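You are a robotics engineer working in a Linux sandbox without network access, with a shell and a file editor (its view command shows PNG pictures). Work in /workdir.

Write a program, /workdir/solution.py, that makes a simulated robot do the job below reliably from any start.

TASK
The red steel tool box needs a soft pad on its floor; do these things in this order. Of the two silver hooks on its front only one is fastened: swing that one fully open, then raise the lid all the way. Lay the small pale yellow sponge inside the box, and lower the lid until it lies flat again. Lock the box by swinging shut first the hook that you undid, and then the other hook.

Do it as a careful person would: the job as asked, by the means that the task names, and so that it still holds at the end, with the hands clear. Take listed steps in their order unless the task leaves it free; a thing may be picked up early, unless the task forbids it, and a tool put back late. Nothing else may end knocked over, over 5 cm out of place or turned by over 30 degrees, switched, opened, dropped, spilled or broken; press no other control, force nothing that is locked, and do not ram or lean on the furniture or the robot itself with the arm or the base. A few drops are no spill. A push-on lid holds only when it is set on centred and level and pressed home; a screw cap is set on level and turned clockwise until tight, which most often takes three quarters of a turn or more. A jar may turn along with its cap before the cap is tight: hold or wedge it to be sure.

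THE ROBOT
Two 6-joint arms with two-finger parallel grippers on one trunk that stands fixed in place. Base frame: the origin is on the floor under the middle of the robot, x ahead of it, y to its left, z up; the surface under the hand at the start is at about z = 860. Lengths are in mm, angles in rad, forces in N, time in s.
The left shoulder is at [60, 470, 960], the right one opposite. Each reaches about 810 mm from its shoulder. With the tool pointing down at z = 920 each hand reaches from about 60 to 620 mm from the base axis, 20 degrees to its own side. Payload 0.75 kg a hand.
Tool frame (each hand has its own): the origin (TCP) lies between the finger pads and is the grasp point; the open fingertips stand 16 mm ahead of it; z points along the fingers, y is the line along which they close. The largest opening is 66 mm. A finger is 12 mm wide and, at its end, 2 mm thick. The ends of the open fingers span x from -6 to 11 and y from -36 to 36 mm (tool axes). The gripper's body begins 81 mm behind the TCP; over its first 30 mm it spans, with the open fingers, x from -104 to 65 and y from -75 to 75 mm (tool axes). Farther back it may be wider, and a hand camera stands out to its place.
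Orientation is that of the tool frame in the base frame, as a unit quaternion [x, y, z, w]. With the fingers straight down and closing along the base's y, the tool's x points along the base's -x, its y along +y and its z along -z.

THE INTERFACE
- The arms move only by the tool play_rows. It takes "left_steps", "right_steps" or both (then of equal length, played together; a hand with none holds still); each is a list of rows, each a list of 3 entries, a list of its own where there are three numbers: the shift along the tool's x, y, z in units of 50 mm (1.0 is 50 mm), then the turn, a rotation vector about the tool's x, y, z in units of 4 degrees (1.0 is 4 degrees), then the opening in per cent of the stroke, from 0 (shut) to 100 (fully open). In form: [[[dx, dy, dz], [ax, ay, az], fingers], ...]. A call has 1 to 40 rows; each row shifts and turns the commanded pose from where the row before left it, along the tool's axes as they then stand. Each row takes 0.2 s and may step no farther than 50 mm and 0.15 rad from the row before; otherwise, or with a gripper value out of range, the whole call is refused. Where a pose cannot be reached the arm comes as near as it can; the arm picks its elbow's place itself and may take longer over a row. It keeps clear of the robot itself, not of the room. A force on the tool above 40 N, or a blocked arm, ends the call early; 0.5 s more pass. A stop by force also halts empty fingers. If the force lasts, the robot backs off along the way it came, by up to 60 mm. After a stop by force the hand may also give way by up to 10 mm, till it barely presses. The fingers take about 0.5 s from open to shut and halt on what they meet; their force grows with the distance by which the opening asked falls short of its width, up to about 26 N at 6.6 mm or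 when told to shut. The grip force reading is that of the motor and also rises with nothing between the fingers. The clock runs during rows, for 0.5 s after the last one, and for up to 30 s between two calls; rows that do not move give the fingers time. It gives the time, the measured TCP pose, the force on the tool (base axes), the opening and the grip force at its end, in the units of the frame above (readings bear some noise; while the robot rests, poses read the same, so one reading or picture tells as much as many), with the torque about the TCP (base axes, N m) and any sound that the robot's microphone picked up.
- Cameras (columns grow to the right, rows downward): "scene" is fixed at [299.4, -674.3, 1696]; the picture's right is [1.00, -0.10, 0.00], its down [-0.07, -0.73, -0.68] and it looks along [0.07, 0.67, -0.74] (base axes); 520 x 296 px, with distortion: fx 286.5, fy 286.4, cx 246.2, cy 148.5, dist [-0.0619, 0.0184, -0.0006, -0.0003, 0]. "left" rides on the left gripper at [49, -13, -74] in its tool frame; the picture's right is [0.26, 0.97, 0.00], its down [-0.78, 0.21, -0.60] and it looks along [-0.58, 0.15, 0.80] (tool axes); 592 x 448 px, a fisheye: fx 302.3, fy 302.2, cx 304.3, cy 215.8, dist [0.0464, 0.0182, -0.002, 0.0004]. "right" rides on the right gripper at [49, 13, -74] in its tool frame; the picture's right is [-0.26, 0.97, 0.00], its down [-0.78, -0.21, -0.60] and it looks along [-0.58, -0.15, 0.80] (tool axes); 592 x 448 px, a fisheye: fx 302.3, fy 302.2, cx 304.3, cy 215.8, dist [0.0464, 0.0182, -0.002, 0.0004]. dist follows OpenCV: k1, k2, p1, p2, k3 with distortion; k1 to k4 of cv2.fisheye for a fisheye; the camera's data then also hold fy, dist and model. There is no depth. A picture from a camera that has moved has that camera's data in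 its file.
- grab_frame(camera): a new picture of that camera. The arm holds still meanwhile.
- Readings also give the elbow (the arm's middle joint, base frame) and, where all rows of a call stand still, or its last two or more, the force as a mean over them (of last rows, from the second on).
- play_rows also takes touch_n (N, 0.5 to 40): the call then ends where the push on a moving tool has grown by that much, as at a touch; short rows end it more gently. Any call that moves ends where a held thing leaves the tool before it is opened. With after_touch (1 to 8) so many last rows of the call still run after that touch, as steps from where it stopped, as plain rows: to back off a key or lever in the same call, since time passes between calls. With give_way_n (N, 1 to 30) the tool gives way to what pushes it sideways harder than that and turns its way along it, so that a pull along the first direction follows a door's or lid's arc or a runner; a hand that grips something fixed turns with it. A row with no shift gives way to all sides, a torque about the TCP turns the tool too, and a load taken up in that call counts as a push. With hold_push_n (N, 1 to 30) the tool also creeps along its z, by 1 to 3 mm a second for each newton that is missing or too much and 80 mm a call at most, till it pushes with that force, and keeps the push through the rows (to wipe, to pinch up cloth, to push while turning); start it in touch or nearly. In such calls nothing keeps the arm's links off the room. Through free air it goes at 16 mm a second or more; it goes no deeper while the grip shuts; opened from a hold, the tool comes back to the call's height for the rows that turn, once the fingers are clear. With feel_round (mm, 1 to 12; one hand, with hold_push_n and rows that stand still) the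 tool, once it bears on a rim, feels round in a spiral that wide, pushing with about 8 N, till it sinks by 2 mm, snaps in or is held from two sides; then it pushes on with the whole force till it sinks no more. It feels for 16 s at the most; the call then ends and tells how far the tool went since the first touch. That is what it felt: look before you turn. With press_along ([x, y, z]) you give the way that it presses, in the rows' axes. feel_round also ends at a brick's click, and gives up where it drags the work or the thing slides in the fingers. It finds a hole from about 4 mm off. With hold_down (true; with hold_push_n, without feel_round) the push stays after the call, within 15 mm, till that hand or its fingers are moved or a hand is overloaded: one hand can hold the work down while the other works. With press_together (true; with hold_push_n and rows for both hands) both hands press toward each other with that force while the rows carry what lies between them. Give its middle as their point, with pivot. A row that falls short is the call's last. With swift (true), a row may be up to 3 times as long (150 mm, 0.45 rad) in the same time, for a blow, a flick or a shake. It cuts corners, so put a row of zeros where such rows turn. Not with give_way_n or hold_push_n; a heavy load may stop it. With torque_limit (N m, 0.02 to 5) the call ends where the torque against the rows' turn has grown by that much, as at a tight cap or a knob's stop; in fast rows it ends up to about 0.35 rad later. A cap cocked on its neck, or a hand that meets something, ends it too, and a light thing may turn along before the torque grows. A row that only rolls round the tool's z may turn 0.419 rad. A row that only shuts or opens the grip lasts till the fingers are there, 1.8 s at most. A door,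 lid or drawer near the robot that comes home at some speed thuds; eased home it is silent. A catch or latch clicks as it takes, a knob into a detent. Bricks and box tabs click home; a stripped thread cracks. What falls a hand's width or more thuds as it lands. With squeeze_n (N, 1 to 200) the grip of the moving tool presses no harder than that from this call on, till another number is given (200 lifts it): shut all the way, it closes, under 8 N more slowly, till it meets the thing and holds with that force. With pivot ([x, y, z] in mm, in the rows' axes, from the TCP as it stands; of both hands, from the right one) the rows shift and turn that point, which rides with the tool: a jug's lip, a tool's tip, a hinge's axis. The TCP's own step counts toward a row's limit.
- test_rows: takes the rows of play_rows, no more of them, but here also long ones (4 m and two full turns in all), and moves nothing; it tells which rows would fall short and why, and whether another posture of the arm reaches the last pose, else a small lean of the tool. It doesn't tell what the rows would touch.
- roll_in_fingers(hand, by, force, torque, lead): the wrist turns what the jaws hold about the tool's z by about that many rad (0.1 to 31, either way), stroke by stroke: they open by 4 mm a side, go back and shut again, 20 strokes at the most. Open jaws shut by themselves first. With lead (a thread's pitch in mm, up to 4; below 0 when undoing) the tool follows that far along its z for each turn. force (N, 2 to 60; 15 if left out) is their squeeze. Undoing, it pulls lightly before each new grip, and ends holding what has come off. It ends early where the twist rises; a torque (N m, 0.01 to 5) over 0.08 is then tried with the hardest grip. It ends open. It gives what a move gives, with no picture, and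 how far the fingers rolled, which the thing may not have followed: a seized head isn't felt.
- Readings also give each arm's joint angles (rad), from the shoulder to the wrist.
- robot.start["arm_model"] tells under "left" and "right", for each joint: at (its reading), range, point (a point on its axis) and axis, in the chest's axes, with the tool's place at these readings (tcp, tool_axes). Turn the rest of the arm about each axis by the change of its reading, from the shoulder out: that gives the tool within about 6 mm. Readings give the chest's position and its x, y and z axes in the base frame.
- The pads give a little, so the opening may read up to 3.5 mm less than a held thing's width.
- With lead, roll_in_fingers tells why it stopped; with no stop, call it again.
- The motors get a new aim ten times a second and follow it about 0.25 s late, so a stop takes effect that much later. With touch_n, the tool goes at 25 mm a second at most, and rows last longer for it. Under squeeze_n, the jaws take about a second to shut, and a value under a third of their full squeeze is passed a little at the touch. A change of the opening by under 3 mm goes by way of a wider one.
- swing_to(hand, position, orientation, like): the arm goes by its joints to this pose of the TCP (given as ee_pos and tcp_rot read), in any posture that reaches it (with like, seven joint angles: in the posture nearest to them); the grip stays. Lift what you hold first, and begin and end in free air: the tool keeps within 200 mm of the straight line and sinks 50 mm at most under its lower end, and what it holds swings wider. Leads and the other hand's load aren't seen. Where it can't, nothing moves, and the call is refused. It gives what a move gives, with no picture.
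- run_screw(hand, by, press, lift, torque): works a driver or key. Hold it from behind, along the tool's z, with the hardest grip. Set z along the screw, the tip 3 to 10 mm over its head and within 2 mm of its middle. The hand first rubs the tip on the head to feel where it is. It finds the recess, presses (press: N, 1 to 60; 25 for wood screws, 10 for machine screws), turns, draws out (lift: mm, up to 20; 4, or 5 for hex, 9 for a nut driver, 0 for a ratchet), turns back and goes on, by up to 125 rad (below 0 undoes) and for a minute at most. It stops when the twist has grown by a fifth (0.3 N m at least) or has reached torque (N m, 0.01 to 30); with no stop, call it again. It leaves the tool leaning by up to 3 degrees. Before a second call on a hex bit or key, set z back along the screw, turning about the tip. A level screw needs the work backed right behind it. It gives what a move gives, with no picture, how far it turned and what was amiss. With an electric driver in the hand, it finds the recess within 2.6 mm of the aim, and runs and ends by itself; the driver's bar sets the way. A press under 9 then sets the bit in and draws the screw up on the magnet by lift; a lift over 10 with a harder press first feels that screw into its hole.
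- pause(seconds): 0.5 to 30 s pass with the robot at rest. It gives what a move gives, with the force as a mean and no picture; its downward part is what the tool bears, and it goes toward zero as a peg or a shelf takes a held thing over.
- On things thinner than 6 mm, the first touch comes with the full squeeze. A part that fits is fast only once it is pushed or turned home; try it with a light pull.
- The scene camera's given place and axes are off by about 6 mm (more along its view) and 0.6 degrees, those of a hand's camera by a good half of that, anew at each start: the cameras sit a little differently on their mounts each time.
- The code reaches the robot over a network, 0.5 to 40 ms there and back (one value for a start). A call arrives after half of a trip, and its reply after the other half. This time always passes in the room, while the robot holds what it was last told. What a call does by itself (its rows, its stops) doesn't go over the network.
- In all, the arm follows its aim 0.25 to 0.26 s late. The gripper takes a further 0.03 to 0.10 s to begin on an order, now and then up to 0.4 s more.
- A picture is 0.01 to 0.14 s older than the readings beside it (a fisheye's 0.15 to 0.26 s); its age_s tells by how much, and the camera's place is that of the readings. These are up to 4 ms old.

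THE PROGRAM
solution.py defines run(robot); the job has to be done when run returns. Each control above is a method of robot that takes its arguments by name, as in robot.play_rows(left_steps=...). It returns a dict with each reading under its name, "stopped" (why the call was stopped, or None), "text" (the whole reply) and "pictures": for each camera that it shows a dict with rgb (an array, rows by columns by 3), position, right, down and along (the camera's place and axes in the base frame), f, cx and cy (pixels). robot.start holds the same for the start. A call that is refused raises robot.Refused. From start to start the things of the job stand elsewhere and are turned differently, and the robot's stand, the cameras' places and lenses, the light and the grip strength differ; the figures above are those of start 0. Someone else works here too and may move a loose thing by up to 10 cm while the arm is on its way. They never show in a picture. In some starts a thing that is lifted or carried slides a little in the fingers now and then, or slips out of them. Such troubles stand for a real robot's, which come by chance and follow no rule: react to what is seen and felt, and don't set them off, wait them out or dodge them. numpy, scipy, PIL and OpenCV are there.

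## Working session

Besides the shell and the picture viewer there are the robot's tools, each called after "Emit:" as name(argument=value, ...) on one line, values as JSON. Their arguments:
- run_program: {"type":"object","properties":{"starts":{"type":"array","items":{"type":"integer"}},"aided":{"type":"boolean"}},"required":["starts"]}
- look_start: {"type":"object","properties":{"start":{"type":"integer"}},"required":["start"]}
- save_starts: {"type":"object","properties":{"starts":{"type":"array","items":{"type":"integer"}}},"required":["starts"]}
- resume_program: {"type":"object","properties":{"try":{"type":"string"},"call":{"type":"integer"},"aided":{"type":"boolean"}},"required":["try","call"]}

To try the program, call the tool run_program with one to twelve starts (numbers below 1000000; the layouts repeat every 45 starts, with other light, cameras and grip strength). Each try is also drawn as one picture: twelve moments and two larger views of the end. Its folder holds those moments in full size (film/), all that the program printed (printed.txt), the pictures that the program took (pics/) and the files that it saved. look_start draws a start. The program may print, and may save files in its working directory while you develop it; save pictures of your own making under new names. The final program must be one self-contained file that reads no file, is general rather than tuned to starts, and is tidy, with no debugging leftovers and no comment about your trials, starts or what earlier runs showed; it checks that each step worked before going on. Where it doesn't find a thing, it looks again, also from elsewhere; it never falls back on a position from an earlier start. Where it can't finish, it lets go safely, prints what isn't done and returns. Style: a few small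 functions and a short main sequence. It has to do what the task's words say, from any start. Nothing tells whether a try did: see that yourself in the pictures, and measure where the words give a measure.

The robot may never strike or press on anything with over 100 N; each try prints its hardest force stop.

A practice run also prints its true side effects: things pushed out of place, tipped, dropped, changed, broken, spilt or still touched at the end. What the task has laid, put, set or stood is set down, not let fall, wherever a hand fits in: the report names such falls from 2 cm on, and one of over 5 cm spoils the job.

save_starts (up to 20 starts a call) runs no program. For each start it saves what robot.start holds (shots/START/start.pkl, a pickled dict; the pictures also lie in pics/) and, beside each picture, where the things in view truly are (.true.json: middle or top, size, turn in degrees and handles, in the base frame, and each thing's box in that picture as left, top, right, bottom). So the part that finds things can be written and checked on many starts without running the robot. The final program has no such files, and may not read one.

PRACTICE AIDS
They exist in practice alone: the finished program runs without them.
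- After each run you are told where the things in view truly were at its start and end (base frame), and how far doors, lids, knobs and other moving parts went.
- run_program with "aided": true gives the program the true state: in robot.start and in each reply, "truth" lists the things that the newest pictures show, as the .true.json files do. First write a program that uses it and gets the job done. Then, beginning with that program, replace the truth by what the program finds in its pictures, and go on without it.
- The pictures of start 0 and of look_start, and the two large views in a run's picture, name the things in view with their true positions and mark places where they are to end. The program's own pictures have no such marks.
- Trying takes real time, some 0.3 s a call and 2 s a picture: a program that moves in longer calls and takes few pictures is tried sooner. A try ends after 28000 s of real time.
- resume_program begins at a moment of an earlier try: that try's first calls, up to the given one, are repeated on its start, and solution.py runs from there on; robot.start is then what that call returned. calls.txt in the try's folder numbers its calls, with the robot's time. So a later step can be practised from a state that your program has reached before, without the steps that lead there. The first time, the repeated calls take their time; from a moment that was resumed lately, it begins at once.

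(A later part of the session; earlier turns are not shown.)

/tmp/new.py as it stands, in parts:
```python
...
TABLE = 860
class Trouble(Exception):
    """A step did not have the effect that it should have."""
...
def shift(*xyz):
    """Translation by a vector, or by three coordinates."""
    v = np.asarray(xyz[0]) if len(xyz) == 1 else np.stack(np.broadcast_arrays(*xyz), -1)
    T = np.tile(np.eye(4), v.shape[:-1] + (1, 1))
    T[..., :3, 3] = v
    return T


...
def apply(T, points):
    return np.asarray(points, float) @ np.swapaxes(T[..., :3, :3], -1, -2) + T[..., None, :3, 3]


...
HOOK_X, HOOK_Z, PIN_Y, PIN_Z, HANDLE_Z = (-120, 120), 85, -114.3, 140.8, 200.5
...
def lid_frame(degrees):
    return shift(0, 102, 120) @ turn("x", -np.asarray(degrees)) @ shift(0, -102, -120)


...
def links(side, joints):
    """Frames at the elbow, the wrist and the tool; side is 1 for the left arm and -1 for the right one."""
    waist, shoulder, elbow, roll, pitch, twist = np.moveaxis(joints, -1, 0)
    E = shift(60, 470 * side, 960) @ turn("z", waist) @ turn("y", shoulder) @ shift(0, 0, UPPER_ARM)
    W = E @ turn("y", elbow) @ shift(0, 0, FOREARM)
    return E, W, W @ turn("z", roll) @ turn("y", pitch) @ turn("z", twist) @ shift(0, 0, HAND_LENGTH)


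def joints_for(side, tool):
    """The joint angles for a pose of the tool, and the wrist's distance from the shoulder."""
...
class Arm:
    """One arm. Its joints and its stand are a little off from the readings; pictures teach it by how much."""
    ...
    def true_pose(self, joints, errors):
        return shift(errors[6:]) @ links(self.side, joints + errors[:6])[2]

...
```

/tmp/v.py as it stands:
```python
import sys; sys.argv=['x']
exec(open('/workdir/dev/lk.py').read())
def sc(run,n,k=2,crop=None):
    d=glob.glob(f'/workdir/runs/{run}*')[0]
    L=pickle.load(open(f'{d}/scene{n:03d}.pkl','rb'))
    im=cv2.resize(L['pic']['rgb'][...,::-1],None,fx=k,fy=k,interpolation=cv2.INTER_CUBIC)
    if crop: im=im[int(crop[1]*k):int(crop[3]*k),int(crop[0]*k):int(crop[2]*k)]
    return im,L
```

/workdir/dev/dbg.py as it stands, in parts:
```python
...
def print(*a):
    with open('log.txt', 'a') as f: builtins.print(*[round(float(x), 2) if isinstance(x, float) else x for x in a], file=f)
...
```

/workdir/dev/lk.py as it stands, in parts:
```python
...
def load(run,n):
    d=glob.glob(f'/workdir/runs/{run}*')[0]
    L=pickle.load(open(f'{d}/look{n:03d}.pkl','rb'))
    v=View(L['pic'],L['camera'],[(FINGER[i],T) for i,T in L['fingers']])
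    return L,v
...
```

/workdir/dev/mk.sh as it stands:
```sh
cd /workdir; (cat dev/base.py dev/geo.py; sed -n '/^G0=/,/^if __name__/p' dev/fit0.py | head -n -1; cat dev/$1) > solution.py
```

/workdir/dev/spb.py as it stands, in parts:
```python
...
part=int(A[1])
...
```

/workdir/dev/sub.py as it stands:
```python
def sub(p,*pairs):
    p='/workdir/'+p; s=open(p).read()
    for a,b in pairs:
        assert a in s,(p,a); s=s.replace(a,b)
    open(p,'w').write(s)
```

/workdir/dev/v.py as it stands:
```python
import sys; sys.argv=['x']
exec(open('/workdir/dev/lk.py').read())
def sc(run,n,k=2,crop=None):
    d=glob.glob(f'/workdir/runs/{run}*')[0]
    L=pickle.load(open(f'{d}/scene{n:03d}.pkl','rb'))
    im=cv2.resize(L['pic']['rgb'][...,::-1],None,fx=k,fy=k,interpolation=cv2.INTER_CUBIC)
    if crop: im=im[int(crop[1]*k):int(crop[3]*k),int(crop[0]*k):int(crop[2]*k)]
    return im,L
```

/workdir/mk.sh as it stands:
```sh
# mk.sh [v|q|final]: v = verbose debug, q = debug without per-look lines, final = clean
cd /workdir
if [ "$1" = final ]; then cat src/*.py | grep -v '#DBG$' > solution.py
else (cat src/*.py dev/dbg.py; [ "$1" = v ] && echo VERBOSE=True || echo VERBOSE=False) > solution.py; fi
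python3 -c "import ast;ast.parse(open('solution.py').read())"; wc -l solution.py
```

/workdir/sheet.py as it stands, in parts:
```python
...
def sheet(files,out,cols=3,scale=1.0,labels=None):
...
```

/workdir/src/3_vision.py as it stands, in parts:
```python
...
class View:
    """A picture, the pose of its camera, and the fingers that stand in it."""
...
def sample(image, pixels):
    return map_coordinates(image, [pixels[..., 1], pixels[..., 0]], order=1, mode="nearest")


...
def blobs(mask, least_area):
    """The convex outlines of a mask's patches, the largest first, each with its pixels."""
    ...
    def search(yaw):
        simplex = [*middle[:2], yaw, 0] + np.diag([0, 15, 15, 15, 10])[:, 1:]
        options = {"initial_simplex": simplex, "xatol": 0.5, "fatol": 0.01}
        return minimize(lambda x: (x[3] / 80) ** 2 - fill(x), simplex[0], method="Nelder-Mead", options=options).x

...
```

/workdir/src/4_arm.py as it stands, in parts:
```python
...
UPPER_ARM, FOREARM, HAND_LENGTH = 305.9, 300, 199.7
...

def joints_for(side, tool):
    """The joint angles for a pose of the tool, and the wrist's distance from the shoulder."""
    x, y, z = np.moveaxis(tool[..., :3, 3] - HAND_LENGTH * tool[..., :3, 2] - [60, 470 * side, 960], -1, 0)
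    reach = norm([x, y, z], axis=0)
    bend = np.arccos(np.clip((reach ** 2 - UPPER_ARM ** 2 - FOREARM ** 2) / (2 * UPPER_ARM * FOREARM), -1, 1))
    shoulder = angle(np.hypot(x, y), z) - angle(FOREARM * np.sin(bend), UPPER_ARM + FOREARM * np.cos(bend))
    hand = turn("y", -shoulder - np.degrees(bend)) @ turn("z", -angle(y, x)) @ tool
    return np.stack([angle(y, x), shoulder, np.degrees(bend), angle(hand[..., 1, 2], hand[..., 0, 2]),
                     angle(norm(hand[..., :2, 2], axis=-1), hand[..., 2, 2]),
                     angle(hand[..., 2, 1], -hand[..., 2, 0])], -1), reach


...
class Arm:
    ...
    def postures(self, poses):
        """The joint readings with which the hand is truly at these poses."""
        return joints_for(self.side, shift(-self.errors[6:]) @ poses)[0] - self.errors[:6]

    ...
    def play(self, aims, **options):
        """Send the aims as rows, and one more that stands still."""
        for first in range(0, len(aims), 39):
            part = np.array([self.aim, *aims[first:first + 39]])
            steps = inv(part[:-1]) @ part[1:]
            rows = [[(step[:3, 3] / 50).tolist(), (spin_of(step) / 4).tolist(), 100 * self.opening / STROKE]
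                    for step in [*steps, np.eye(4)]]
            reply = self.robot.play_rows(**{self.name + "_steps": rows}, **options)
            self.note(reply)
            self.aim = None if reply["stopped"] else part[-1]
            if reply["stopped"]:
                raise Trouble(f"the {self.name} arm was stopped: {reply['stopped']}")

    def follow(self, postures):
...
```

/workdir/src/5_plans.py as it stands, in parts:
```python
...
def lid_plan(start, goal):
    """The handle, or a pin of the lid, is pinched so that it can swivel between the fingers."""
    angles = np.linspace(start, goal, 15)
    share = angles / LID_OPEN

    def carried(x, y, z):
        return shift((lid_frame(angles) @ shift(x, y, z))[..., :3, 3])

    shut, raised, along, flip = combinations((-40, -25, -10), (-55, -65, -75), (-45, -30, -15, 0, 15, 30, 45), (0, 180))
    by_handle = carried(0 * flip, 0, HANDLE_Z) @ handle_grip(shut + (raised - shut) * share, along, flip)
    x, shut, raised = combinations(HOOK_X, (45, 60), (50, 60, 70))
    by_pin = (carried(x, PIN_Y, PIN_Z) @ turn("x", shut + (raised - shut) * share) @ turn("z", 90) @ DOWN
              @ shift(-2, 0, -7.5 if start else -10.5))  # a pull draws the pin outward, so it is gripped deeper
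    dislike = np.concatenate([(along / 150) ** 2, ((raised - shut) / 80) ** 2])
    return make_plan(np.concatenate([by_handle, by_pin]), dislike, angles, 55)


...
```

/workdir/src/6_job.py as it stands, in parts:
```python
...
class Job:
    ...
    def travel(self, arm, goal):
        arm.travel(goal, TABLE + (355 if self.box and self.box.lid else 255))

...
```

```bash
cd /workdir && cat > dev/pinend.py <<'EOF'
import sys; A=list(sys.argv)
exec(open('/workdir/dev/v.py').read())
import re
for d in sorted(sum([glob.glob(f'/workdir/runs/{r}_*') for r in A[1:]],[])):
    log=open(d+'/log.txt').read()
    if not re.search('pinch 1[12]',log) or '025_start29' in d: continue
    F=pickle.load(open(d+'/follows.pkl','rb')); Ls=[pickle.load(open(f,'rb')) for f in sorted(glob.glob(d+'/look*.pkl'))]
    def at(L):
        side=1 if L['name']=='left' else -1
        return min((i for i,f in enumerate(F) if f['side']==side),key=lambda i:norm((shift(F[i]['errors'][6:])@links(side,F[i]['got']+F[i]['errors'][:6])[2]-L['pose'])[:3,3]))
    out=[]
    for a,b in zip(Ls,Ls[1:]):
        if a['lid']==b['lid'] or a['name']!=b['name']: continue
        i=at(b); j=at(a); side=F[i]['side']; FK=lambda k: links(side,F[k]['got']+F[i]['errors'][:6])[2]
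        x=120*np.sign((inv(b['seen'])@b['pose'])[0,3]); pin=lambda L:apply(L['seen']@lid_frame(L['lid']),[(x,PIN_Y,PIN_Z)])
        s=apply(inv(a['pose']@inv(FK(j))@FK(j+1)),pin(a))[0]; e=apply(inv(b['pose']@inv(FK(i))@FK(i-1)),pin(b))[0]
        if norm(e)<30: out.append(('up ' if b['lid'] else 'down ')+f"{s[0]:5.1f}{s[2]:5.1f} >{e[0]:5.1f}{e[2]:5.1f}")
    sys.stdout.write(f"{d[14:]:13s} s{side:2d} "+' | '.join(out)+'\n')
EOF
python3 dev/pinend.py 020 021 022 024 025 030 031
```

```text
020_start50   s 1 up   1.9 11.6 >  1.0  9.3 | down   1.1  9.8 >  2.6 11.2
020_start51   s 1 up   2.8 11.1 >  3.2  8.5 | down   0.3 10.8 >  1.6 14.5
020_start53   s 1 up   2.2 11.0 >  2.4  7.9 | down   0.6  9.2 >  2.6 11.6
020_start57   s-1 up   2.1  9.9 >  1.0  7.1 | down   1.6 10.4 >  3.5 12.9
020_start59   s 1 up   3.1 11.0 >  4.2 10.3 | down  -0.3 11.2 >  1.0 12.1
020_start92   s 1 down  -0.9  9.2 >  0.6 10.5
020_start93   s 1 up   1.8 11.1 >  1.8 10.1 | down  -1.6  9.7 > -0.1 10.9
021_start57   s-1 up   1.8 11.4 > -0.0 10.0 | down  -1.6 10.9 >  1.1 14.3
021_start63   s 1 up   1.9 10.6 >  3.6  6.8 | down  -1.0  8.5 > -0.1 11.4
021_start64   s 1 up   1.9  9.9 >  1.9 11.3 | down   1.4 12.0 >  3.3 11.6
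021_start65   s-1 up   1.7 12.0 >  0.8 10.9
021_start66   s 1 up   1.2 13.3 >  3.0 13.2 | down   0.9 12.5 >  1.5 14.4
021_start93   s 1 up   3.7 11.4 >  4.2 10.4 | down   0.5  8.5 >  1.3  9.9
022_start13   s 1 up   3.2 10.0 >  4.0  8.9 | down   3.1 10.9 >  3.6 13.3
022_start2    s 1 up   2.1  9.6 >  2.4  7.2 | down   0.7 10.5 >  1.7 11.6
022_start4    s 1 down   2.1 12.7 >  3.4 14.4
022_start5    s 1 up   3.0  9.5 >  2.6  7.4 | down   2.6  8.5 >  5.2  9.6
022_start8    s 1 up   2.6 10.8 >  2.9  8.3 | down   0.8  8.7 >  2.0 10.1
024_start119  s 1 up   2.2 11.7 >  2.6  8.0 | down   0.1 10.7 >  2.5 13.7
025_start20   s-1 up   2.3 12.3 >  6.3  9.7 | down   0.6 10.2 >  2.5 12.3
025_start37   s 1 up   3.4 10.3 >  0.2 15.2
025_start39   s 1 up   1.5 11.3 >  2.6 10.6 | down   0.4 11.7 >  1.4 11.9
025_start5    s 1 up   1.1  9.4 >  1.1  9.1
030_start20   s-1 up   0.2 10.0 >  3.4  8.5 | down   3.0  9.1 >  3.9 12.3
030_start29   s 1 up   4.5 11.1 >  4.8  7.4 | down   1.7  6.3 >  4.1  9.3 | up   5.4 12.1 >  5.6 12.3 | down   1.7  6.4 >  4.9  8.7
030_start37   s 1 up   2.6  9.3 > -0.6 15.6 | down  -2.2  4.2 >  0.6  6.7
030_start5    s 1 up   2.8 12.2 >  2.9 10.6 | down  -0.3  9.0 >  1.1 10.7
031_start74   s 1 up   2.4 12.9 >  1.2 12.4 | down  -0.6  8.2 >  1.4  9.5
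031_start80   s 1 up   1.9  8.5 >  2.1  7.5 | down   0.0  6.6 >  1.0 10.9
031_start82   s 1 up   1.7  9.6 >  1.5  7.1 | down  -1.3  7.0 > -1.0 10.9
031_start83   s 1 up   3.7 10.5 >  2.5  9.7 | down   1.4  8.4 >  3.2  9.3
031_start84   s 1 up   2.0  8.2 >  3.8  8.5 | down  -0.2  6.4 >  0.5  6.5
031_start87   s 1 up   3.8 10.1 >  5.1  7.8 | down   1.2  7.2 >  2.9 10.3
031_start89   s 1 up   2.0  9.8 >  2.8  7.6 | down  -0.3  5.5 > -1.5  7.4
```

```bash
cd /workdir && python3 - <<'EOF'
import glob,re,numpy as np
np.set_printoptions(precision=2,suppress=True)
R={'up':[],'down':[]}
for f in sorted(glob.glob('runs/0[23]*/log.txt')):
    step='';off=None
    for l in open(f):
        if l.startswith('=='): step=l
        n=np.array(re.findall(r'-?\d+\.?\d*',l),float)
        if l.startswith('   off'): off=n
        if re.match('pinch 1[12]',l) and 'lid' in step: R['up' if 'raise' in step else 'down'].append(np.r_[off,n[1:]])
Z=np.array([0,.87,-.5]);X=np.array([0,-.5,-.87])
for k,v in R.items():
    v=np.array(v)
    for nm,a in (('z',Z),('x',X)):
        o,p=v[:,:3]@a,v[:,3:]@a
        print(k,nm,len(v),'off',o.mean().round(2),o.std().round(2),'pinch',p.mean().round(2),p.std().round(2),'corr',np.corrcoef(o,p)[0,1].round(2),'after',(p-o).mean().round(2),(p-o).std().round(2))
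EOF
```

```text
up z 36 off 0.16 0.95 pinch 0.18 1.16 corr 0.7 after 0.02 0.84
up x 36 off -0.29 0.7 pinch -0.51 0.98 corr 0.26 after -0.22 1.05
down z 36 off -0.73 1.18 pinch 0.61 1.45 corr 0.27 after 1.34 1.6
down x 36 off 0.26 1.48 pinch 1.31 1.28 corr 0.4 after 1.05 1.52
```

```bash
cd /workdir && sed -i 's/-7.5 if start else -10.5/-8.5 if start else -10.5/' src/5_plans.py && python3 - <<'EOF'
import glob,re
for f in sorted(glob.glob('runs/0[23]*/log.txt')):
    step='';out=[]
    for l in open(f):
        if l.startswith('=='): step=l
        if 'the lid' in step and (re.match('(pinch|carried)',l) or 'thud' in l): out.append(l.strip().replace('carried','>').replace('pinch','|'+step[3]))
    if out and not any(re.search(r'\|. 1[12]',o) for o in out): print(f[5:-8],' '.join(out)[-170:])
EOF
sed -n '1,/== raise/p' runs/031_start79/log.txt | grep -E 'track|slid|plan' | cut -c1-200
```

```text
020_start52  0.8 -2.7] > 7.6 [ 2.4  1.7 -3.2] |r 9.1 [ 1.6  1.1 -0.6] > 6.3 [-0.4 -0.  -3.1] > 6.2 [ 3.2  0.5 -0.3] |l 9.7 [1.1 1.  0.7] > 6.8 [ 1.6  1.9 -4.2] > 6.3 [ 1.2  3.4 -3.7]
021_start54 1  0.5] > 9.6 [ 5.9  3.1 -0.1] |r 9.5 [ 0.8  0.3 -1.1] > 6.4 [ 2.   0.6 -3. ] > 6.1 [ 3.   0.7 -2.2] |l 9.6 [-0.3 -0.   1. ] > 6.7 [ 2.2  1.6 -4.8] > 6.4 [ 3.7  2.7 -4.8]
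021_start55 2 -2.1] > 7.4 [ 5.7  1.4 -3. ] |r 7.4 [-1.  -1.4 -2.3] > 6.5 [-0.5  0.2 -2.8] > 6.4 [ 0.5  0.1 -2.5] |l 7.6 [ 0.3 -1.9 -0.2] > 6.4 [ 2.4  1.8 -4.4] > 6.4 [ 4.1  2.4 -3.5]
021_start56  ] |r 7.0 [ 1.  -1.3 -3.9] > 6.2 [ 1.4  0.5 -3.5] > 6.2 [ 1.3  0.3 -3.1] |l 7.2 [-0.7 -1.7 -0.2] > 6.1 [ 2.3 -0.8 -3.9] sound 318.9 ['heard: thud'] > 6.1 [ 2.3  0.7 -2.2]
021_start60   -0.8] > 7.1 [ 2.1 -0.  -0.7] |r 7.3 [-1.3  0.4 -0.9] > 6.3 [-0.7 -2.3  0.2] > 6.2 [-1.1 -2.8  0.5] |l 7.8 [-0.5 -0.6  0.8] > 6.3 [-0.3  0.9 -3.6] > 6.3 [ 2.7  0.9 -3.7]
021_start61 6 -2.6] > 7.1 [ 4.2 -0.3 -3. ] |r 7.2 [-0.9 -1.2 -3. ] > 6.7 [ 2.3 -0.2 -3.7] > 6.3 [ 3.5  0.2 -3.8] |l 7.6 [-0.3 -2.6  0.4] > 6.5 [ 3.6  0.  -4.6] > 6.5 [ 3.   0.6 -2.1]
021_start62  0.4 -0.8] > 9.6 [4.5 1.7 0.2] |r 7.4 [-0.5 -0.3 -2.5] > 6.3 [-1.4 -1.  -1.9] > 6.2 [ 0.1 -0.7 -0.7] |l 7.4 [-1.1 -2.1 -0.4] > 6.1 [ 3.5  1.2 -5.8] > 6.1 [ 4.2  2.1 -4.8]
022_start1 |r 7.8 [-0.5 -0.4 -2.5] > 7.7 [ 4.7  0.4 -2.2] |r 7.5 [-0.9 -0.2 -2. ] > 6.2 [ 2.4 -2.3  1. ] |l 7.4 [-0.3 -1.7  0.1] > 6.3 [ 3.9  2.1 -5.9]
022_start23 |r 7.3 [ 0.6 -0.6 -3.2] > 6.9 [ 2.6  2.7 -3.4] |r 7.1 [ 0.8 -0.3 -2.5] > 6.3 [ 2.   0.8 -1.8] |l 7.4 [-0.2 -2.2 -1. ] > 6.5 [ 3.   2.8 -6. ]
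022_start26 |r 9.8 [0.  0.4 0.2] > 9.8 [3.2 1.9 1.3] |r 7.7 [-0.2  1.  -1.2] > 6.3 [-3.6 -1.7 -0. ] |l 9.3 [-0.3 -0.2  2. ] > 6.3 [ 4.5  2.3 -3.3]
022_start7 |r 7.2 [ 0.4  0.3 -1.9] > 7.1 [ 2.8  1.5 -1.8] |r 7.5 [-0.3 -0.1 -2. ] > 6.2 [ 3.2 -1.8 -0.1] |l 9.3 [-1.   0.7  1. ] > 6.4 [ 4.   1.1 -4.8]
025_start1 |r 7.1 [ 0.7 -0.  -2.1] > 7.1 [ 3.7  2.3 -0.3] |r 7.3 [-0.   0.7 -2.5] > 6.0 [ 0.9 -1.8  0.4] |l 9.7 [0.  0.8 1.1] > 6.2 [ 4.3  2.4 -5.6]
031_start79 |r 9.6 [-0.4 -0.6 -1.5] > 9.6 [ 6.6  3.6 -2.4] |r 7.0 [ 0.2 -1.7 -2.9] > 6.2 [ 1.2  0.7 -2.1] |l 7.5 [-0.  -2.2 -0. ] sound 350.4 ['heard: thud'] > 6.1 [ 4.5  1.8 -3.2]
031_start81 |r 9.6 [ 0.3  0.5 -0.8] > 7.2 [ 0.6  2.2 -2.9] |r 7.2 [ 1.9 -0.1 -1.5] > 6.3 [-0.4 -0.4 -0.6] |l 7.9 [ 1.9 -0.8  0.6] > 6.3 [ 3.5  2.3 -3.4]
031_start85 |r 7.3 [ 0.5 -0.2 -1.7] > 7.1 [ 2.   1.5 -3.2] |r 7.4 [ 1.8  0.2 -2.3] > 6.7 [-0.6  0.4 -1.5] |l 7.5 [ 1.2 -0.5  0.7] > 6.3 [ 0.9  2.  -2.1]
031_start86 |r 9.5 [ 0.6  1.1 -0.3] > 9.5 [4.1 1.4 0.2] |r 7.4 [-0.9  0.6 -2.1] > 6.2 [-1.4 -1.7  0.2] |l 7.5 [ 0.1 -1.8 -0.2] > 6.4 [ 4.8  2.5 -6.6]
031_start88 |r 7.2 [-0.4  0.5 -1.5] > 7.2 [ 4.2  0.8 -2.4] |r 7.6 [ 0.3 -1.  -3.2] > 6.3 [ 6.3  1.4 -2.3] |l 7.6 [-1.1 -2.5  0.1] > 6.3 [ 3.4  1.2 -3.7]
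track 281.8 [[536.0, 4.0, 82.0], [536.0, 29.0, 82.0], [387.0, 29.0, 94.0], [367.0, 310.0, 94.0]] 1.51 [3.0, 2.0]
plan 1 0.39 535.0 [-0.64 -0.59 -0.49] [-0.64 -0.59 -0.49]
slid [25.  4. -0.] offset 0 got [18.5 10.3  0.1]
plan 1 0.21 517.0 [-0.5  -0.66 -0.56] [-0.5  -0.66 -0.56]
slid [-15. 141.  12.] offset 16 got [ -7.9 136.   10.2]
plan 1 0.07 508.0 [-0.5  -0.3  -0.81] [-0.5  -0.3  -0.81]
slid [276.  16.   2.] offset 0 got [275.9  18.5  -0.8]
plan 1 1.07 566.0 [-0.5   0.1  -0.86] [-0.26  0.1  -0.96]
plan 1 1.08 567.0 [-0.5   0.1  -0.86] [-0.26  0.1  -0.96]
```

```bash
cd /workdir && cat > /tmp/q.py <<'EOF'
exec(open('/workdir/dev/v.py').read())
F=pickle.load(open('/workdir/runs/031_start79/follows.pkl','rb'))
np.set_printoptions(precision=0)
for f in F:
    if 430<f['clock']<470: print(round(f['clock']),f['side'],f['start'],f['want'],f['got'],f['rows'])
f=[f for f in F if 441<f['clock']<445][0]
class R:
    pass
a=Arm.__new__(Arm); a.side=1; a.joints=f['start']; a.errors=f['errors']
a.follow=lambda p: [print(q,links(1,q)[2][:3,3],joints_for(1,links(1,q)[2])[1].round()) for q in p[::3]]
a.travel(a.true_pose(f['want'],a.errors),TABLE+255)
EOF
python3 /tmp/q.py; grep -n -A12 '44[0-3]\.' runs/031_start79/calls.txt | cut -c1-200 | head -8
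```

```text
431 1 [-15.  52.  38. -42. 102. 153.] [-16.  52.  40. -44. 100. 154.] [-15.  52.  39. -44. 101. 154.] 8
433 1 [-15.  52.  39. -44. 101. 154.] [-16.  52.  39. -45. 100. 154.] [-16.  53.  38. -45. 101. 153.] 8
437 1 [-16.  53.  38. -45. 101. 153.] [-10.  67.   0. -51. 120. 138.] [-10.  67.   2. -51. 120. 139.] 16
443 1 [-10.  69.   0. -51. 120. 138.] [  19.   45.   47.  -28.  110. -164.] [-10.  54.   3. -53. 122. 102.] 23
452 1 [-10.  54.   3. -53. 121. 102.] [-27. -24.  71.  -6. 108.  14.] [-27. -24.  71.  -6. 108.  14.] 40
466 1 [-27. -24.  71.  -6. 108.  14.] [  19.   46.   46.  -28.  110. -164.] [  19.   46.   46.  -28.  110. -164.] 8
[-10.  67.   0. -51. 120. 138.] [ 536.  248. 1062.] 606.0
[-10.  59.   0. -51. 120. 138.] [ 520.  251. 1124.] 606.0
[ -9.  56.   2. -50. 119. 125.] [ 518.  264. 1144.] 606.0
[ -7.  54.   5. -49. 119. 104.] [ 524.  282. 1142.] 605.0
[ -5.  53.   9. -47. 118.  83.] [ 529.  301. 1140.] 604.0
[ -3.  51.  12. -45. 117.  63.] [ 533.  320. 1137.] 603.0
[ -1.  48.  15. -44. 117.  42.] [ 533.  339. 1142.] 601.0
[  1.  46.  18. -42. 116.  22.] [ 531.  358. 1147.] 598.0
[  3.  44.  21. -41. 115.   1.] [ 531.  377. 1144.] 595.0
[  5.  42.  25. -39. 114. -20.] [ 530.  396. 1140.] 592.0
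[  7.  40.  28. -37. 114. -40.] [ 524.  415. 1144.] 588.0
[  9.  37.  31. -36. 113. -61.] [ 517.  433. 1147.] 584.0
[ 11.  36.  34. -34. 112. -81.] [ 513.  452. 1143.] 579.0
[  13.   34.   38.  -33.  112. -102.] [ 506.  470. 1138.] 574.0
[  15.   31.   41.  -31.  111. -123.] [ 496.  486. 1140.] 568.0
[  17.   29.   44.  -29.  110. -143.] [ 485.  503. 1142.] 562.0
[  19.   27.   47.  -28.  110. -164.] [ 475.  519. 1136.] 555.0
[  19.   34.   47.  -28.  110. -164.] [ 492.  525. 1087.] 555.0
[  19.   41.   47.  -28.  110. -164.] [ 503.  528. 1036.] 555.0
178:178 441.7 s play_rows
179:179 443.2 s play_rows
180:180 443.9 s swing_to
181-181 452.5 s play_rows
182-182 452.5 s grab_frame
183-183 452.7 s grab_frame
184-184 453.3 s grab_frame
185-185 463.6 s play_rows
```

```bash
cd /workdir && grep -l SHORT runs/0[123]*/log.txt; python3 - <<'EOF'
import glob,pickle,numpy as np
o=[]
for f in sorted(glob.glob('runs/0[123]*/follows.pkl')):
    F=pickle.load(open(f,'rb')); o.append((round(min(k['want'][2] for k in F),1),round(max(k['want'][4] for k in F),1),round(max(abs(k['want'][5]) for k in F),1),f[5:-12]))
print(sorted(o)[:10]); print(sorted(o,key=lambda k:-k[1])[:6]); print(sorted(o,key=lambda k:-k[2])[:6])
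EOF
grep -h -m1 'out of reach' runs/031_start79/log.txt | cut -c1-250
```

```text
runs/031_start79/log.txt
[(np.float64(0.4), np.float64(119.9), np.float64(171.4), '031_start79'), (np.float64(6.8), np.float64(119.1), np.float64(168.1), '017_start34'), (np.float64(21.9), np.float64(111.9), np.float64(120.7), '018_start29'), (np.float64(22.1), np.float64(112.6), np.float64(167.6), '017_start9'), (np.float64(24.4), np.float64(113.0), np.float64(169.8), '016_start34'), (np.float64(26.2), np.float64(109.7), np.float64(168.0), '015_start34'), (np.float64(29.2), np.float64(120.5), np.float64(165.9), '022_start26'), (np.float64(29.6), np.float64(112.1), np.float64(170.2), '016_start9'), (np.float64(29.8), np.float64(117.8), np.float64(163.9), '018_start10'), (np.float64(30.1), np.float64(120.3), np.float64(160.6), '020_start57')]
[(np.float64(31.1), np.float64(120.9), np.float64(165.2), '021_start55'), (np.float64(42.5), np.float64(120.6), np.float64(164.7), '018_start24'), (np.float64(29.2), np.float64(120.5), np.float64(165.9), '022_start26'), (np.float64(30.1), np.float64(120.3), np.float64(160.6), '020_start57'), (np.float64(0.4), np.float64(119.9), np.float64(171.4), '031_start79'), (np.float64(6.8), np.float64(119.1), np.float64(168.1), '017_start34')]
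[(np.float64(35.7), np.float64(116.1), np.float64(174.8), '018_start41'), (np.float64(32.9), np.float64(112.7), np.float64(173.2), '031_start86'), (np.float64(0.4), np.float64(119.9), np.float64(171.4), '031_start79'), (np.float64(55.6), np.float64(116.5), np.float64(170.3), '031_start85'), (np.float64(29.6), np.float64(112.1), np.float64(170.2), '016_start9'), (np.float64(24.4), np.float64(113.0), np.float64(169.8), '016_start34')]
   SHORT 441.7 ['left hand out of reach, approached as far as the arm can: row 7 (row 7: the arm is stretched; short by 13.0 mm and 0.052 rad)']
```

```bash
cd /workdir && python3 - <<'EOF'
exec(open('dev/sub.py').read())
sub('src/4_arm.py',
('''def joints_for(side, tool):
    """The joint angles for a pose of the tool, and the wrist's distance from the shoulder."""''',
'''def joints_for(side, tool, least_bend=0):
    """The joint angles for a pose of the tool, and the wrist's distance from the shoulder."""'''),
('''    bend = np.arccos(np.clip((reach ** 2 - UPPER_ARM ** 2 - FOREARM ** 2) / (2 * UPPER_ARM * FOREARM), -1, 1))
''','''    cosine = (reach ** 2 - UPPER_ARM ** 2 - FOREARM ** 2) / (2 * UPPER_ARM * FOREARM)
    bend = np.arccos(np.clip(cosine, -1, np.cos(np.radians(least_bend))))
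'''),
('''        """The joint readings with which the hand is truly at these poses."""
        return joints_for(self.side, shift(-self.errors[6:]) @ poses)[0] - self.errors[:6]''',
'''        """The joint readings with which the hand is truly at these poses; the arm is never quite stretched."""
        return joints_for(self.side, shift(-self.errors[6:]) @ poses, least_bend=15)[0] - self.errors[:6]'''),
('''            self.aim = None if reply["stopped"] else part[-1]
            if reply["stopped"]:
                raise Trouble(f"the {self.name} arm was stopped: {reply['stopped']}")
''','''            stopped = "a pose was out of reach" if "out of reach" in reply["text"] else reply["stopped"]
            self.aim = None if stopped else part[-1]
            if stopped:
                raise Trouble(f"the {self.name} arm was stopped: {stopped}")
'''))
EOF
bash mk.sh v
```

```text
1227 solution.py
```

Emit:
run_program(starts=[79,80,99,96,90,91])

```text
start 79: the program ran to its end; ended at 598 s after 246 calls; force stops 0; side effects: none; picture: runs/032_start79/film.png
truly, at the start (base frame, mm): left tool box latch middle [645.0, -138.0, 974.0], turned to 0.0 degrees (shut 0.0, open 60.0); tool box lid middle [554.0, -9.0, 1017.0], turned to -0.0 degrees (shut 0.0, open 105.0); waxing sponge middle [450.0, -270.0, 874.0]; tool box middle [552.0, -9.0, 922.0], turned 82.0 degrees; right tool box latch middle [681.0, 122.0, 955.0], turned to 60.0 degrees (shut 0.0, open 60.0); drill direction switch middle [609.0, -529.0, 1024.0], slid to 5.0 (shut -5.0, open 5.0); drill chuck middle [628.0, -431.0, 1058.0], turned to 0.0 degrees (shut 0.0, open 360.0); drill trigger middle [617.0, -507.0, 1015.0], slid to -0.0 (shut 0.0, open 8.0); cordless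 drill middle [614.0, -529.0, 998.0], turned 82.0 degrees; drill battery middle [614.0, -524.0, 884.0], turned 82.0 degrees; drill battery release latch middle [622.0, -468.0, 886.0], turned to -0.0 degrees (shut 0.0, open 14.0); wooden vee block middle [615.0, 430.0, 876.0], turned -86.0 degrees; steel bench block middle [630.0, 570.0, 870.0], turned -97.0 degrees
truly, at the end (base frame, mm): left tool box latch middle [651.0, -131.0, 974.0], turned to 0.1 degrees (shut 0.0, open 60.0); tool box lid middle [555.0, -6.0, 1017.0], turned to -0.0 degrees (shut 0.0, open 105.0); tool box middle [553.0, -6.0, 922.0], turned 84.0 degrees; right tool box latch middle [674.0, 108.0, 974.0], turned to 0.1 degrees (shut 0.0, open 60.0)
truly, parts that move: left tool box latch turns from 0 (shut) to 60 (open) degrees: 0 at the start, 0 to 60 on the way, 0.1 at the end; tool box lid turns from 0 (shut) to 105 (open) degrees: -0 at the start, -0 to 105 on the way, -0 at the end; right tool box latch turns from 0 (shut) to 60 (open) degrees: 60 at the start, -0 to 60 on the way, 0.1 at the end; drill direction switch slides from -5 (shut) to 5 (open) mm: 5 at the start, 5 to 5 on the way, 5 at the end; drill chuck turns from 0 (shut) to 360 (open) degrees: 0 at the start, 0 to 0 on the way, 0 at the end; drill trigger slides from 0 (shut) to 8 (open) mm: -0 at the start, -0 to -0 on the way, -0 at the end; drill battery release latch turns from 0 (shut) to 14 (open) degrees: -0 at the start, -0 to -0 on the way, -0 at the end; broom head bristles turns from 0 (shut) to 28 (open) degrees: 0.1 at the start, 0.1 to 0.1 on the way, 0.1 at the end

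start 80: the program ran to its end; ended at 411 s after 155 calls; force stops 0; side effects: none; picture: runs/032_start80/film.png
truly, at the start (base frame, mm): left tool box latch middle [366.0, 189.0, 974.0], turned to 0.0 degrees (shut 0.0, open 60.0); tool box lid middle [476.0, 76.0, 1017.0], turned to -0.0 degrees (shut 0.0, open 105.0); waxing sponge middle [350.0, -270.0, 874.0]; tool box middle [478.0, 76.0, 922.0], turned -89.0 degrees; right tool box latch middle [372.0, -74.0, 955.0], turned to 60.0 degrees (shut 0.0, open 60.0); drill chuck middle [528.0, -431.0, 1058.0], turned to 0.0 degrees (shut 0.0, open 360.0); drill direction switch middle [509.0, -529.0, 1024.0], slid to 5.0 (shut -5.0, open 5.0); drill trigger middle [517.0, -507.0, 1015.0], slid to -0.0 (shut 0.0, open 8.0); cordless drill middle [514.0, -529.0, 998.0], turned 82.0 degrees; drill battery release latch middle [522.0, -468.0, 886.0], turned to -0.0 degrees (shut 0.0, open 14.0); drill battery middle [514.0, -524.0, 884.0], turned 82.0 degrees; centre punch middle [595.0, -385.0, 865.0], turned -102.0 degrees; ball-peen hammer middle [532.0, -798.0, 873.0], turned 86.0 degrees
truly, at the end (base frame, mm): left tool box latch middle [361.0, 182.0, 974.0], turned to 0.1 degrees (shut 0.0, open 60.0); tool box lid middle [471.0, 70.0, 1017.0], turned to -0.0 degrees (shut 0.0, open 105.0); tool box middle [473.0, 70.0, 922.0], turned -88.0 degrees; right tool box latch middle [367.0, -57.0, 974.0], turned to 0.0 degrees (shut 0.0, open 60.0); drill chuck middle [528.0, -431.0, 1058.0], turned to 0.0 degrees (shut 0.0, open 360.0); drill direction switch middle [509.0, -529.0, 1024.0], slid to 5.0 (shut -5.0, open 5.0); drill trigger middle [517.0, -507.0, 1015.0],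 slid to -0.0 (shut 0.0, open 8.0); cordless drill middle [514.0, -529.0, 998.0], turned 82.0 degrees
truly, parts that move: left tool box latch turns from 0 (shut) to 60 (open) degrees: 0 at the start, 0 to 60 on the way, 0.1 at the end; tool box lid turns from 0 (shut) to 105 (open) degrees: -0 at the start, -0 to 105 on the way, -0 at the end; right tool box latch turns from 0 (shut) to 60 (open) degrees: 60 at the start, -0 to 60 on the way, 0 at the end; drill chuck turns from 0 (shut) to 360 (open) degrees: 0 at the start, 0 to 0 on the way, 0 at the end; drill direction switch slides from -5 (shut) to 5 (open) mm: 5 at the start, 5 to 5 on the way, 5 at the end; drill trigger slides from 0 (shut) to 8 (open) mm: -0 at the start, -0 to -0 on the way, -0 at the end; drill battery release latch turns from 0 (shut) to 14 (open) degrees: -0 at the start, -0 to -0 on the way, -0 at the end

start 99: the program ran to its end; ended at 567 s after 218 calls; force stops 0; side effects: none; picture: runs/032_start99/film.png
truly, at the start (base frame, mm): left tool box latch middle [699.0, -147.0, 974.0], turned to 0.0 degrees (shut 0.0, open 60.0); tool box lid middle [583.0, -40.0, 1017.0], turned to -0.0 degrees (shut 0.0, open 105.0); waxing sponge middle [450.0, -370.0, 874.0]; tool box middle [581.0, -40.0, 922.0], turned 94.0 degrees; right tool box latch middle [679.0, 116.0, 955.0], turned to 60.0 degrees (shut 0.0, open 60.0); drill chuck middle [628.0, -531.0, 1058.0], turned to 0.0 degrees (shut 0.0, open 360.0); drill direction switch middle [609.0, -629.0, 1024.0], slid to 5.0 (shut -5.0, open 5.0); drill trigger middle [617.0, -607.0, 1015.0], slid to -0.0 (shut 0.0, open 8.0); cordless drill middle [614.0, -629.0, 998.0], turned 82.0 degrees;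 drill battery release latch middle [622.0, -568.0, 886.0], turned to -0.0 degrees (shut 0.0, open 14.0); steel bench block middle [630.0, 470.0, 870.0], turned -97.0 degrees; drill battery middle [614.0, -624.0, 884.0], turned 82.0 degrees; wooden vee block middle [615.0, 330.0, 876.0], turned -86.0 degrees
truly, at the end (base frame, mm): left tool box latch middle [686.0, -143.0, 974.0], turned to 0.1 degrees (shut 0.0, open 60.0); tool box lid middle [575.0, -32.0, 1017.0], turned to -0.0 degrees (shut 0.0, open 105.0); tool box middle [573.0, -32.0, 922.0], turned 92.0 degrees; right tool box latch middle [678.0, 97.0, 974.0], turned to 0.0 degrees (shut 0.0, open 60.0)
truly, parts that move: left tool box latch turns from 0 (shut) to 60 (open) degrees: 0 at the start, 0 to 60 on the way, 0.1 at the end; tool box lid turns from 0 (shut) to 105 (open) degrees: -0 at the start, -0 to 105 on the way, -0 at the end; right tool box latch turns from 0 (shut) to 60 (open) degrees: 60 at the start, -0 to 60 on the way, 0 at the end; drill chuck turns from 0 (shut) to 360 (open) degrees: 0 at the start, 0 to 0 on the way, 0 at the end; drill direction switch slides from -5 (shut) to 5 (open) mm: 5 at the start, 5 to 5 on the way, 5 at the end; drill trigger slides from 0 (shut) to 8 (open) mm: -0 at the start, -0 to -0 on the way, -0 at the end; drill battery release latch turns from 0 (shut) to 14 (open) degrees: -0 at the start, -0 to -0 on the way, -0 at the end; broom head bristles turns from 0 (shut) to 28 (open) degrees: 0.1 at the start, 0.1 to 0.1 on the way, 0.1 at the end

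start 96: the program ran to its end; ended at 462 s after 194 calls; force stops 0; side effects: none; picture: runs/032_start96/film.png
truly, at the start (base frame, mm): left tool box latch middle [370.0, 239.0, 974.0], turned to 0.0 degrees (shut 0.0, open 60.0); tool box lid middle [484.0, 130.0, 1017.0], turned to -0.0 degrees (shut 0.0, open 105.0); waxing sponge middle [350.0, -120.0, 874.0]; tool box middle [486.0, 130.0, 922.0], turned -87.0 degrees; right tool box latch middle [385.0, -24.0, 955.0], turned to 60.0 degrees (shut 0.0, open 60.0); drill direction switch middle [509.0, -379.0, 1024.0], slid to 5.0 (shut -5.0, open 5.0); cordless drill middle [514.0, -379.0, 998.0], turned 82.0 degrees; drill chuck middle [528.0, -281.0, 1058.0], turned to 0.0 degrees (shut 0.0, open 360.0); drill battery middle [514.0, -374.0, 884.0], turned 82.0 degrees; wooden vee block middle [515.0, 580.0, 876.0], turned -86.0 degrees; ball-peen hammer middle [532.0, -648.0, 873.0], turned 86.0 degrees; steel bench block middle [530.0, 720.0, 870.0], turned -97.0 degrees
truly, at the end (base frame, mm): left tool box latch middle [374.0, 242.0, 974.0], turned to 0.1 degrees (shut 0.0, open 60.0); tool box lid middle [489.0, 135.0, 1017.0], turned to -0.0 degrees (shut 0.0, open 105.0); tool box middle [491.0, 135.0, 922.0], turned -86.0 degrees; right tool box latch middle [390.0, 3.0, 974.0], turned to 0.0 degrees (shut 0.0, open 60.0); drill direction switch middle [509.0, -379.0, 1024.0], slid to 5.0 (shut -5.0, open 5.0); drill chuck middle [528.0, -281.0, 1058.0], turned to 0.0 degrees (shut 0.0, open 360.0); cordless drill middle [514.0, -379.0, 998.0], turned 82.0 degrees; drill trigger middle [517.0, -357.0, 1015.0], slid to -0.0 (shut 0.0, open 8.0)
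truly, parts that move: left tool box latch turns from 0 (shut) to 60 (open) degrees: 0 at the start, 0 to 60 on the way, 0.1 at the end; tool box lid turns from 0 (shut) to 105 (open) degrees: -0 at the start, -0 to 105 on the way, -0 at the end; right tool box latch turns from 0 (shut) to 60 (open) degrees: 60 at the start, -0 to 60 on the way, 0 at the end; drill direction switch slides from -5 (shut) to 5 (open) mm: 5 at the start, 5 to 5 on the way, 5 at the end; drill chuck turns from 0 (shut) to 360 (open) degrees: 0 at the start, 0 to 0 on the way, 0 at the end; drill trigger slides from 0 (shut) to 8 (open) mm: -0 at the start, -0 to -0 on the way, -0 at the end

start 90: the program ran to its end; ended at 21 s after 28 calls; force stops 0; side effects: none; picture: runs/032_start90/film.png
truly, at the start (base frame, mm): left tool box latch middle [383.0, 28.0, 974.0], turned to 0.0 degrees (shut 0.0, open 60.0); tool box lid middle [470.0, -103.0, 1017.0], turned to -0.0 degrees (shut 0.0, open 105.0); waxing sponge middle [350.0, -370.0, 874.0]; tool box middle [472.0, -103.0, 922.0], turned -100.0 degrees; right tool box latch middle [339.0, -231.0, 955.0], turned to 60.0 degrees (shut 0.0, open 60.0); steel bench block middle [530.0, 470.0, 870.0], turned -97.0 degrees; wooden vee block middle [515.0, 330.0, 876.0], turned -86.0 degrees; drill chuck middle [527.0, -531.0, 1058.0], turned to 0.0 degrees (shut 0.0, open 360.0)
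truly, at the end (base frame, mm): left tool box latch middle [383.0, 28.0, 974.0], turned to 0.0 degrees (shut 0.0, open 60.0); tool box lid middle [470.0, -103.0, 1017.0], turned to -0.0 degrees (shut 0.0, open 105.0); waxing sponge middle [350.0, -370.0, 874.0]; tool box middle [472.0, -103.0, 922.0], turned -100.0 degrees; drill direction switch middle [509.0, -629.0, 1024.0], slid to 5.0 (shut -5.0, open 5.0); cordless drill middle [514.0, -630.0, 998.0], turned 82.0 degrees; drill trigger middle [517.0, -607.0, 1015.0], slid to -0.0 (shut 0.0, open 8.0); drill chuck middle [527.0, -531.0, 1058.0], turned to 0.0 degrees (shut 0.0, open 360.0); drill battery middle [514.0, -624.0, 884.0], turned 82.0 degrees
truly, parts that move: left tool box latch turns from 0 (shut) to 60 (open) degrees: 0 at the start, 0 to 0 on the way, 0 at the end; tool box lid turns from 0 (shut) to 105 (open) degrees: -0 at the start, -0 to -0 on the way, -0 at the end; right tool box latch turns from 0 (shut) to 60 (open) degrees: 60 at the start, 60 to 60 on the way, 60 at the end; drill chuck turns from 0 (shut) to 360 (open) degrees: 0 at the start, 0 to 0 on the way, 0 at the end; drill direction switch slides from -5 (shut) to 5 (open) mm: 5 at the start, 5 to 5 on the way, 5 at the end; drill trigger slides from 0 (shut) to 8 (open) mm: -0 at the start, -0 to -0 on the way, -0 at the end

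start 91: the program ran to its end; ended at 510 s after 211 calls; force stops 0; side effects: none; picture: runs/032_start91/film.png
truly, at the start (base frame, mm): left tool box latch middle [579.0, -197.0, 974.0], turned to 0.0 degrees (shut 0.0, open 60.0); tool box lid middle [458.0, -96.0, 1017.0], turned to -0.0 degrees (shut 0.0, open 105.0); waxing sponge middle [350.0, -370.0, 874.0]; tool box middle [456.0, -96.0, 922.0], turned 97.0 degrees; right tool box latch middle [546.0, 64.0, 955.0], turned to 60.0 degrees (shut 0.0, open 60.0); drill chuck middle [528.0, -531.0, 1058.0], turned to 0.0 degrees (shut 0.0, open 360.0); drill trigger middle [517.0, -607.0, 1015.0], slid to -0.0 (shut 0.0, open 8.0); cordless drill middle [514.0, -629.0, 998.0], turned 82.0 degrees; drill battery release latch middle [522.0, -568.0, 886.0], turned to -0.0 degrees (shut 0.0, open 14.0); steel bench block middle [530.0, 470.0, 870.0], turned -97.0 degrees; drill battery middle [514.0, -624.0, 884.0], turned 82.0 degrees; wooden vee block middle [515.0, 330.0, 876.0], turned -86.0 degrees; centre punch middle [595.0, -485.0, 865.0], turned -102.0 degrees
truly, at the end (base frame, mm): left tool box latch middle [575.0, -193.0, 974.0], turned to 0.1 degrees (shut 0.0, open 60.0); tool box lid middle [456.0, -91.0, 1017.0], turned to -0.0 degrees (shut 0.0, open 105.0); tool box middle [454.0, -91.0, 922.0], turned 97.0 degrees; right tool box latch middle [548.0, 46.0, 974.0], turned to 0.0 degrees (shut 0.0, open 60.0); drill chuck middle [528.0, -531.0, 1058.0], turned to 0.0 degrees (shut 0.0, open 360.0)
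truly, parts that move: left tool box latch turns from 0 (shut) to 60 (open) degrees: 0 at the start, 0 to 60 on the way, 0.1 at the end; tool box lid turns from 0 (shut) to 105 (open) degrees: -0 at the start, -0 to 105 on the way, -0 at the end; right tool box latch turns from 0 (shut) to 60 (open) degrees: 60 at the start, -0 to 60 on the way, 0 at the end; drill chuck turns from 0 (shut) to 360 (open) degrees: 0 at the start, 0 to 0 on the way, 0 at the end; drill trigger slides from 0 (shut) to 8 (open) mm: -0 at the start, -0 to -0 on the way, -0 at the end; drill battery release latch turns from 0 (shut) to 14 (open) degrees: -0 at the start, -0 to -0 on the way, -0 at the end; broom head bristles turns from 0 (shut) to 28 (open) degrees: 0.1 at the start, 0.1 to 0.1 on the way, 0.1 at the end; drill direction switch slides from -5 (shut) to 5 (open) mm: 5 at the start, 5 to 5 on the way, 5 at the end
```

```bash
cd /workdir && cp bak/final_023.py solution.py && cut -c1-200 runs/032_start90/log.txt | head -30; python3 dev/sm.py 032 | grep -v -E 'mind|track|plan' | cut -c1-130 | grep -v findbox; ls runs/032_start90 runs/032_start90/pics | head -30
```

```text
== find the box and the sponge
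survey 0.6 0 [533.2 154.7  75.5] 0.34
  look0 l 49/233 [-12.7  -6.4  -4.1] [ 1.5  0.5 -2.7]
Setback, trying to find the box and the sponge: the left camera does not show the box where it was expected
survey 0.6 0 [533.2 154.6  75.4] 0.34
  look1 l 49/235 [-16.8  -7.3   0.9] [ 1.3  0.7 -2.2]
Setback, trying to find the box and the sponge: the left camera does not show the box where it was expected
survey 0.6 0 [533.1 153.8  75.4] 0.34
  look2 l 48/236 [-17.1  -7.1   0.4] [ 1.3  0.6 -2.3]
Setback, trying to find the box and the sponge: the left camera does not show the box where it was expected
survey 0.6 0 [533.1 153.7  75.4] 0.35
  look3 l 48/236 [-17.   -7.4   0.7] [ 1.3  0.6 -2.2]
Setback, trying to find the box and the sponge: the left camera does not show the box where it was expected
survey 0.6 0 [533.  153.8  75.4] 0.34
  look4 l 50/233 [-11.   -6.1  -3.4] [ 1.5  0.3 -2.5]
Setback, trying to put the box back: the left camera does not show the box where it was expected
survey 0.6 0 [532.9 152.9  75.4] 0.34
  look5 l 51/233 [-10.   -7.5  -3.4] [ 1.4  0.2 -2.3]
Setback, trying to put the box back: the left camera does not show the box where it was expected
survey 0.6 0 [ 532.1  151.  -104.6] 0.34
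  look6 l 53/391 [16.8  6.1 -3.4] [-1.7 -0.3 -2.1]
Setback, trying to put the box back: the left camera does not show the box where it was expected
survey 0.6 0 [532.3 151.1  75.4] 0.34
  look7 l 49/233 [-11.9  -6.8  -3.7] [ 1.5  0.2 -2.4]
Setback, trying to put the box back: the left camera does not show the box where it was expected
survey 0.6 0 [532.3 150.4  75.3] 0.35
  look8 l 50/236 [-18.1  -8.2   0.2] [ 1.3  0.4 -2. ]
Setback, trying to draw the hands back: the left camera does not show the box where it was expected
survey 0.6 0 [532.4 151.2  75.3] 0.35
  look9 l 49/236 [-17.7  -8.    0.2] [ 1.3  0.5 -2.1]
## 032_start79
   openfastehook look3 l 0/0 [ 0.  0. -0.] [-0.  0. -0.]
   raiselid scene11 355/413 [ 2.8 -8.4  0.6]
   shuthookthatwa pinch 7.4 [-1.1 -1.1 -4.3]
   putboxback F 553.2 [23.6, -24.6, 3.5]
   putboxback carried 7.6 [ -7.4 -11.2  -2.8]
   putboxback scene25 321/348 [-8.8  5.9  0.9]
   putboxback F 583.5 [28.4, -27.6, 4.9]
   drawhandsback Done.
## 032_start80
   drawhandsback Done.
## 032_start90
## 032_start91
   openfastehook look5 l 0/0 [ 0. -0.  0.] [ 0.  0. -0.]
   drawhandsback Done.
## 032_start96
   shuthookthatwa sweep -1.1 -1.7 3.5 0.9 -0.4 -0.4 -0.3 -0.2 0.0 0.2
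   drawhandsback Done.
## 032_start99
   openfastehook F 158.8 [-30.8, 8.7, -11.8]
   raiselid scene9 425/451 [ 1.7 -8.3  0.9]
   shuthookthatwa pinch 7.2 [-0.1 -2.2 -4.1]
   putboxback scene21 394/394 [ 1.7 -8.5  0.4]
   putboxback look33 r 0/0 [ 0. -0.  0.] [0. 0. 0.]
   putboxback F 550.7 [25.5, 25.3, 5.3]
   putboxback carried 7.3 [-8.   9.5 -3.8]
   putboxback scene23 380/390 [ 8.7  7.7 -2.1]
   drawhandsback Done.
runs/032_start90:
calls.txt
film
film.png
follows.pkl
log.txt
look000.pkl
look001.pkl
look002.pkl
look003.pkl
look004.pkl
look005.pkl
look006.pkl
look007.pkl
look008.pkl
look009.pkl
look010.pkl
look011.pkl
pics
printed.txt
solution.py

runs/032_start90/pics:
000_left.json
000_left.png
000_right.json
000_right.png
000_scene.json
000_scene.png
007_scene.json
```

```bash
cd /workdir && cat > /tmp/q.py <<'EOF'
exec(open('/workdir/dev/v.py').read())
f='/workdir/runs/032_start90/pics/007_scene.png'
J=json.load(open(f[:-3]+'json')); J['rgb']=cv2.imread(f)[...,::-1]; v=View(J)
m=np.dstack([(v.redness>0.2)*255]*3).astype(np.uint8)
sheet([cv2.imread(f),m],'/tmp/a.png',2,1.2,['scene','mask'])
for o,p in blobs(v.redness>0.2,60): print(len(p),p.mean(0), np.median(sample(v.redness,p)))
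EOF
python3 /tmp/q.py
```

```text
3594 [279.29 144.03] 0.41766262
```

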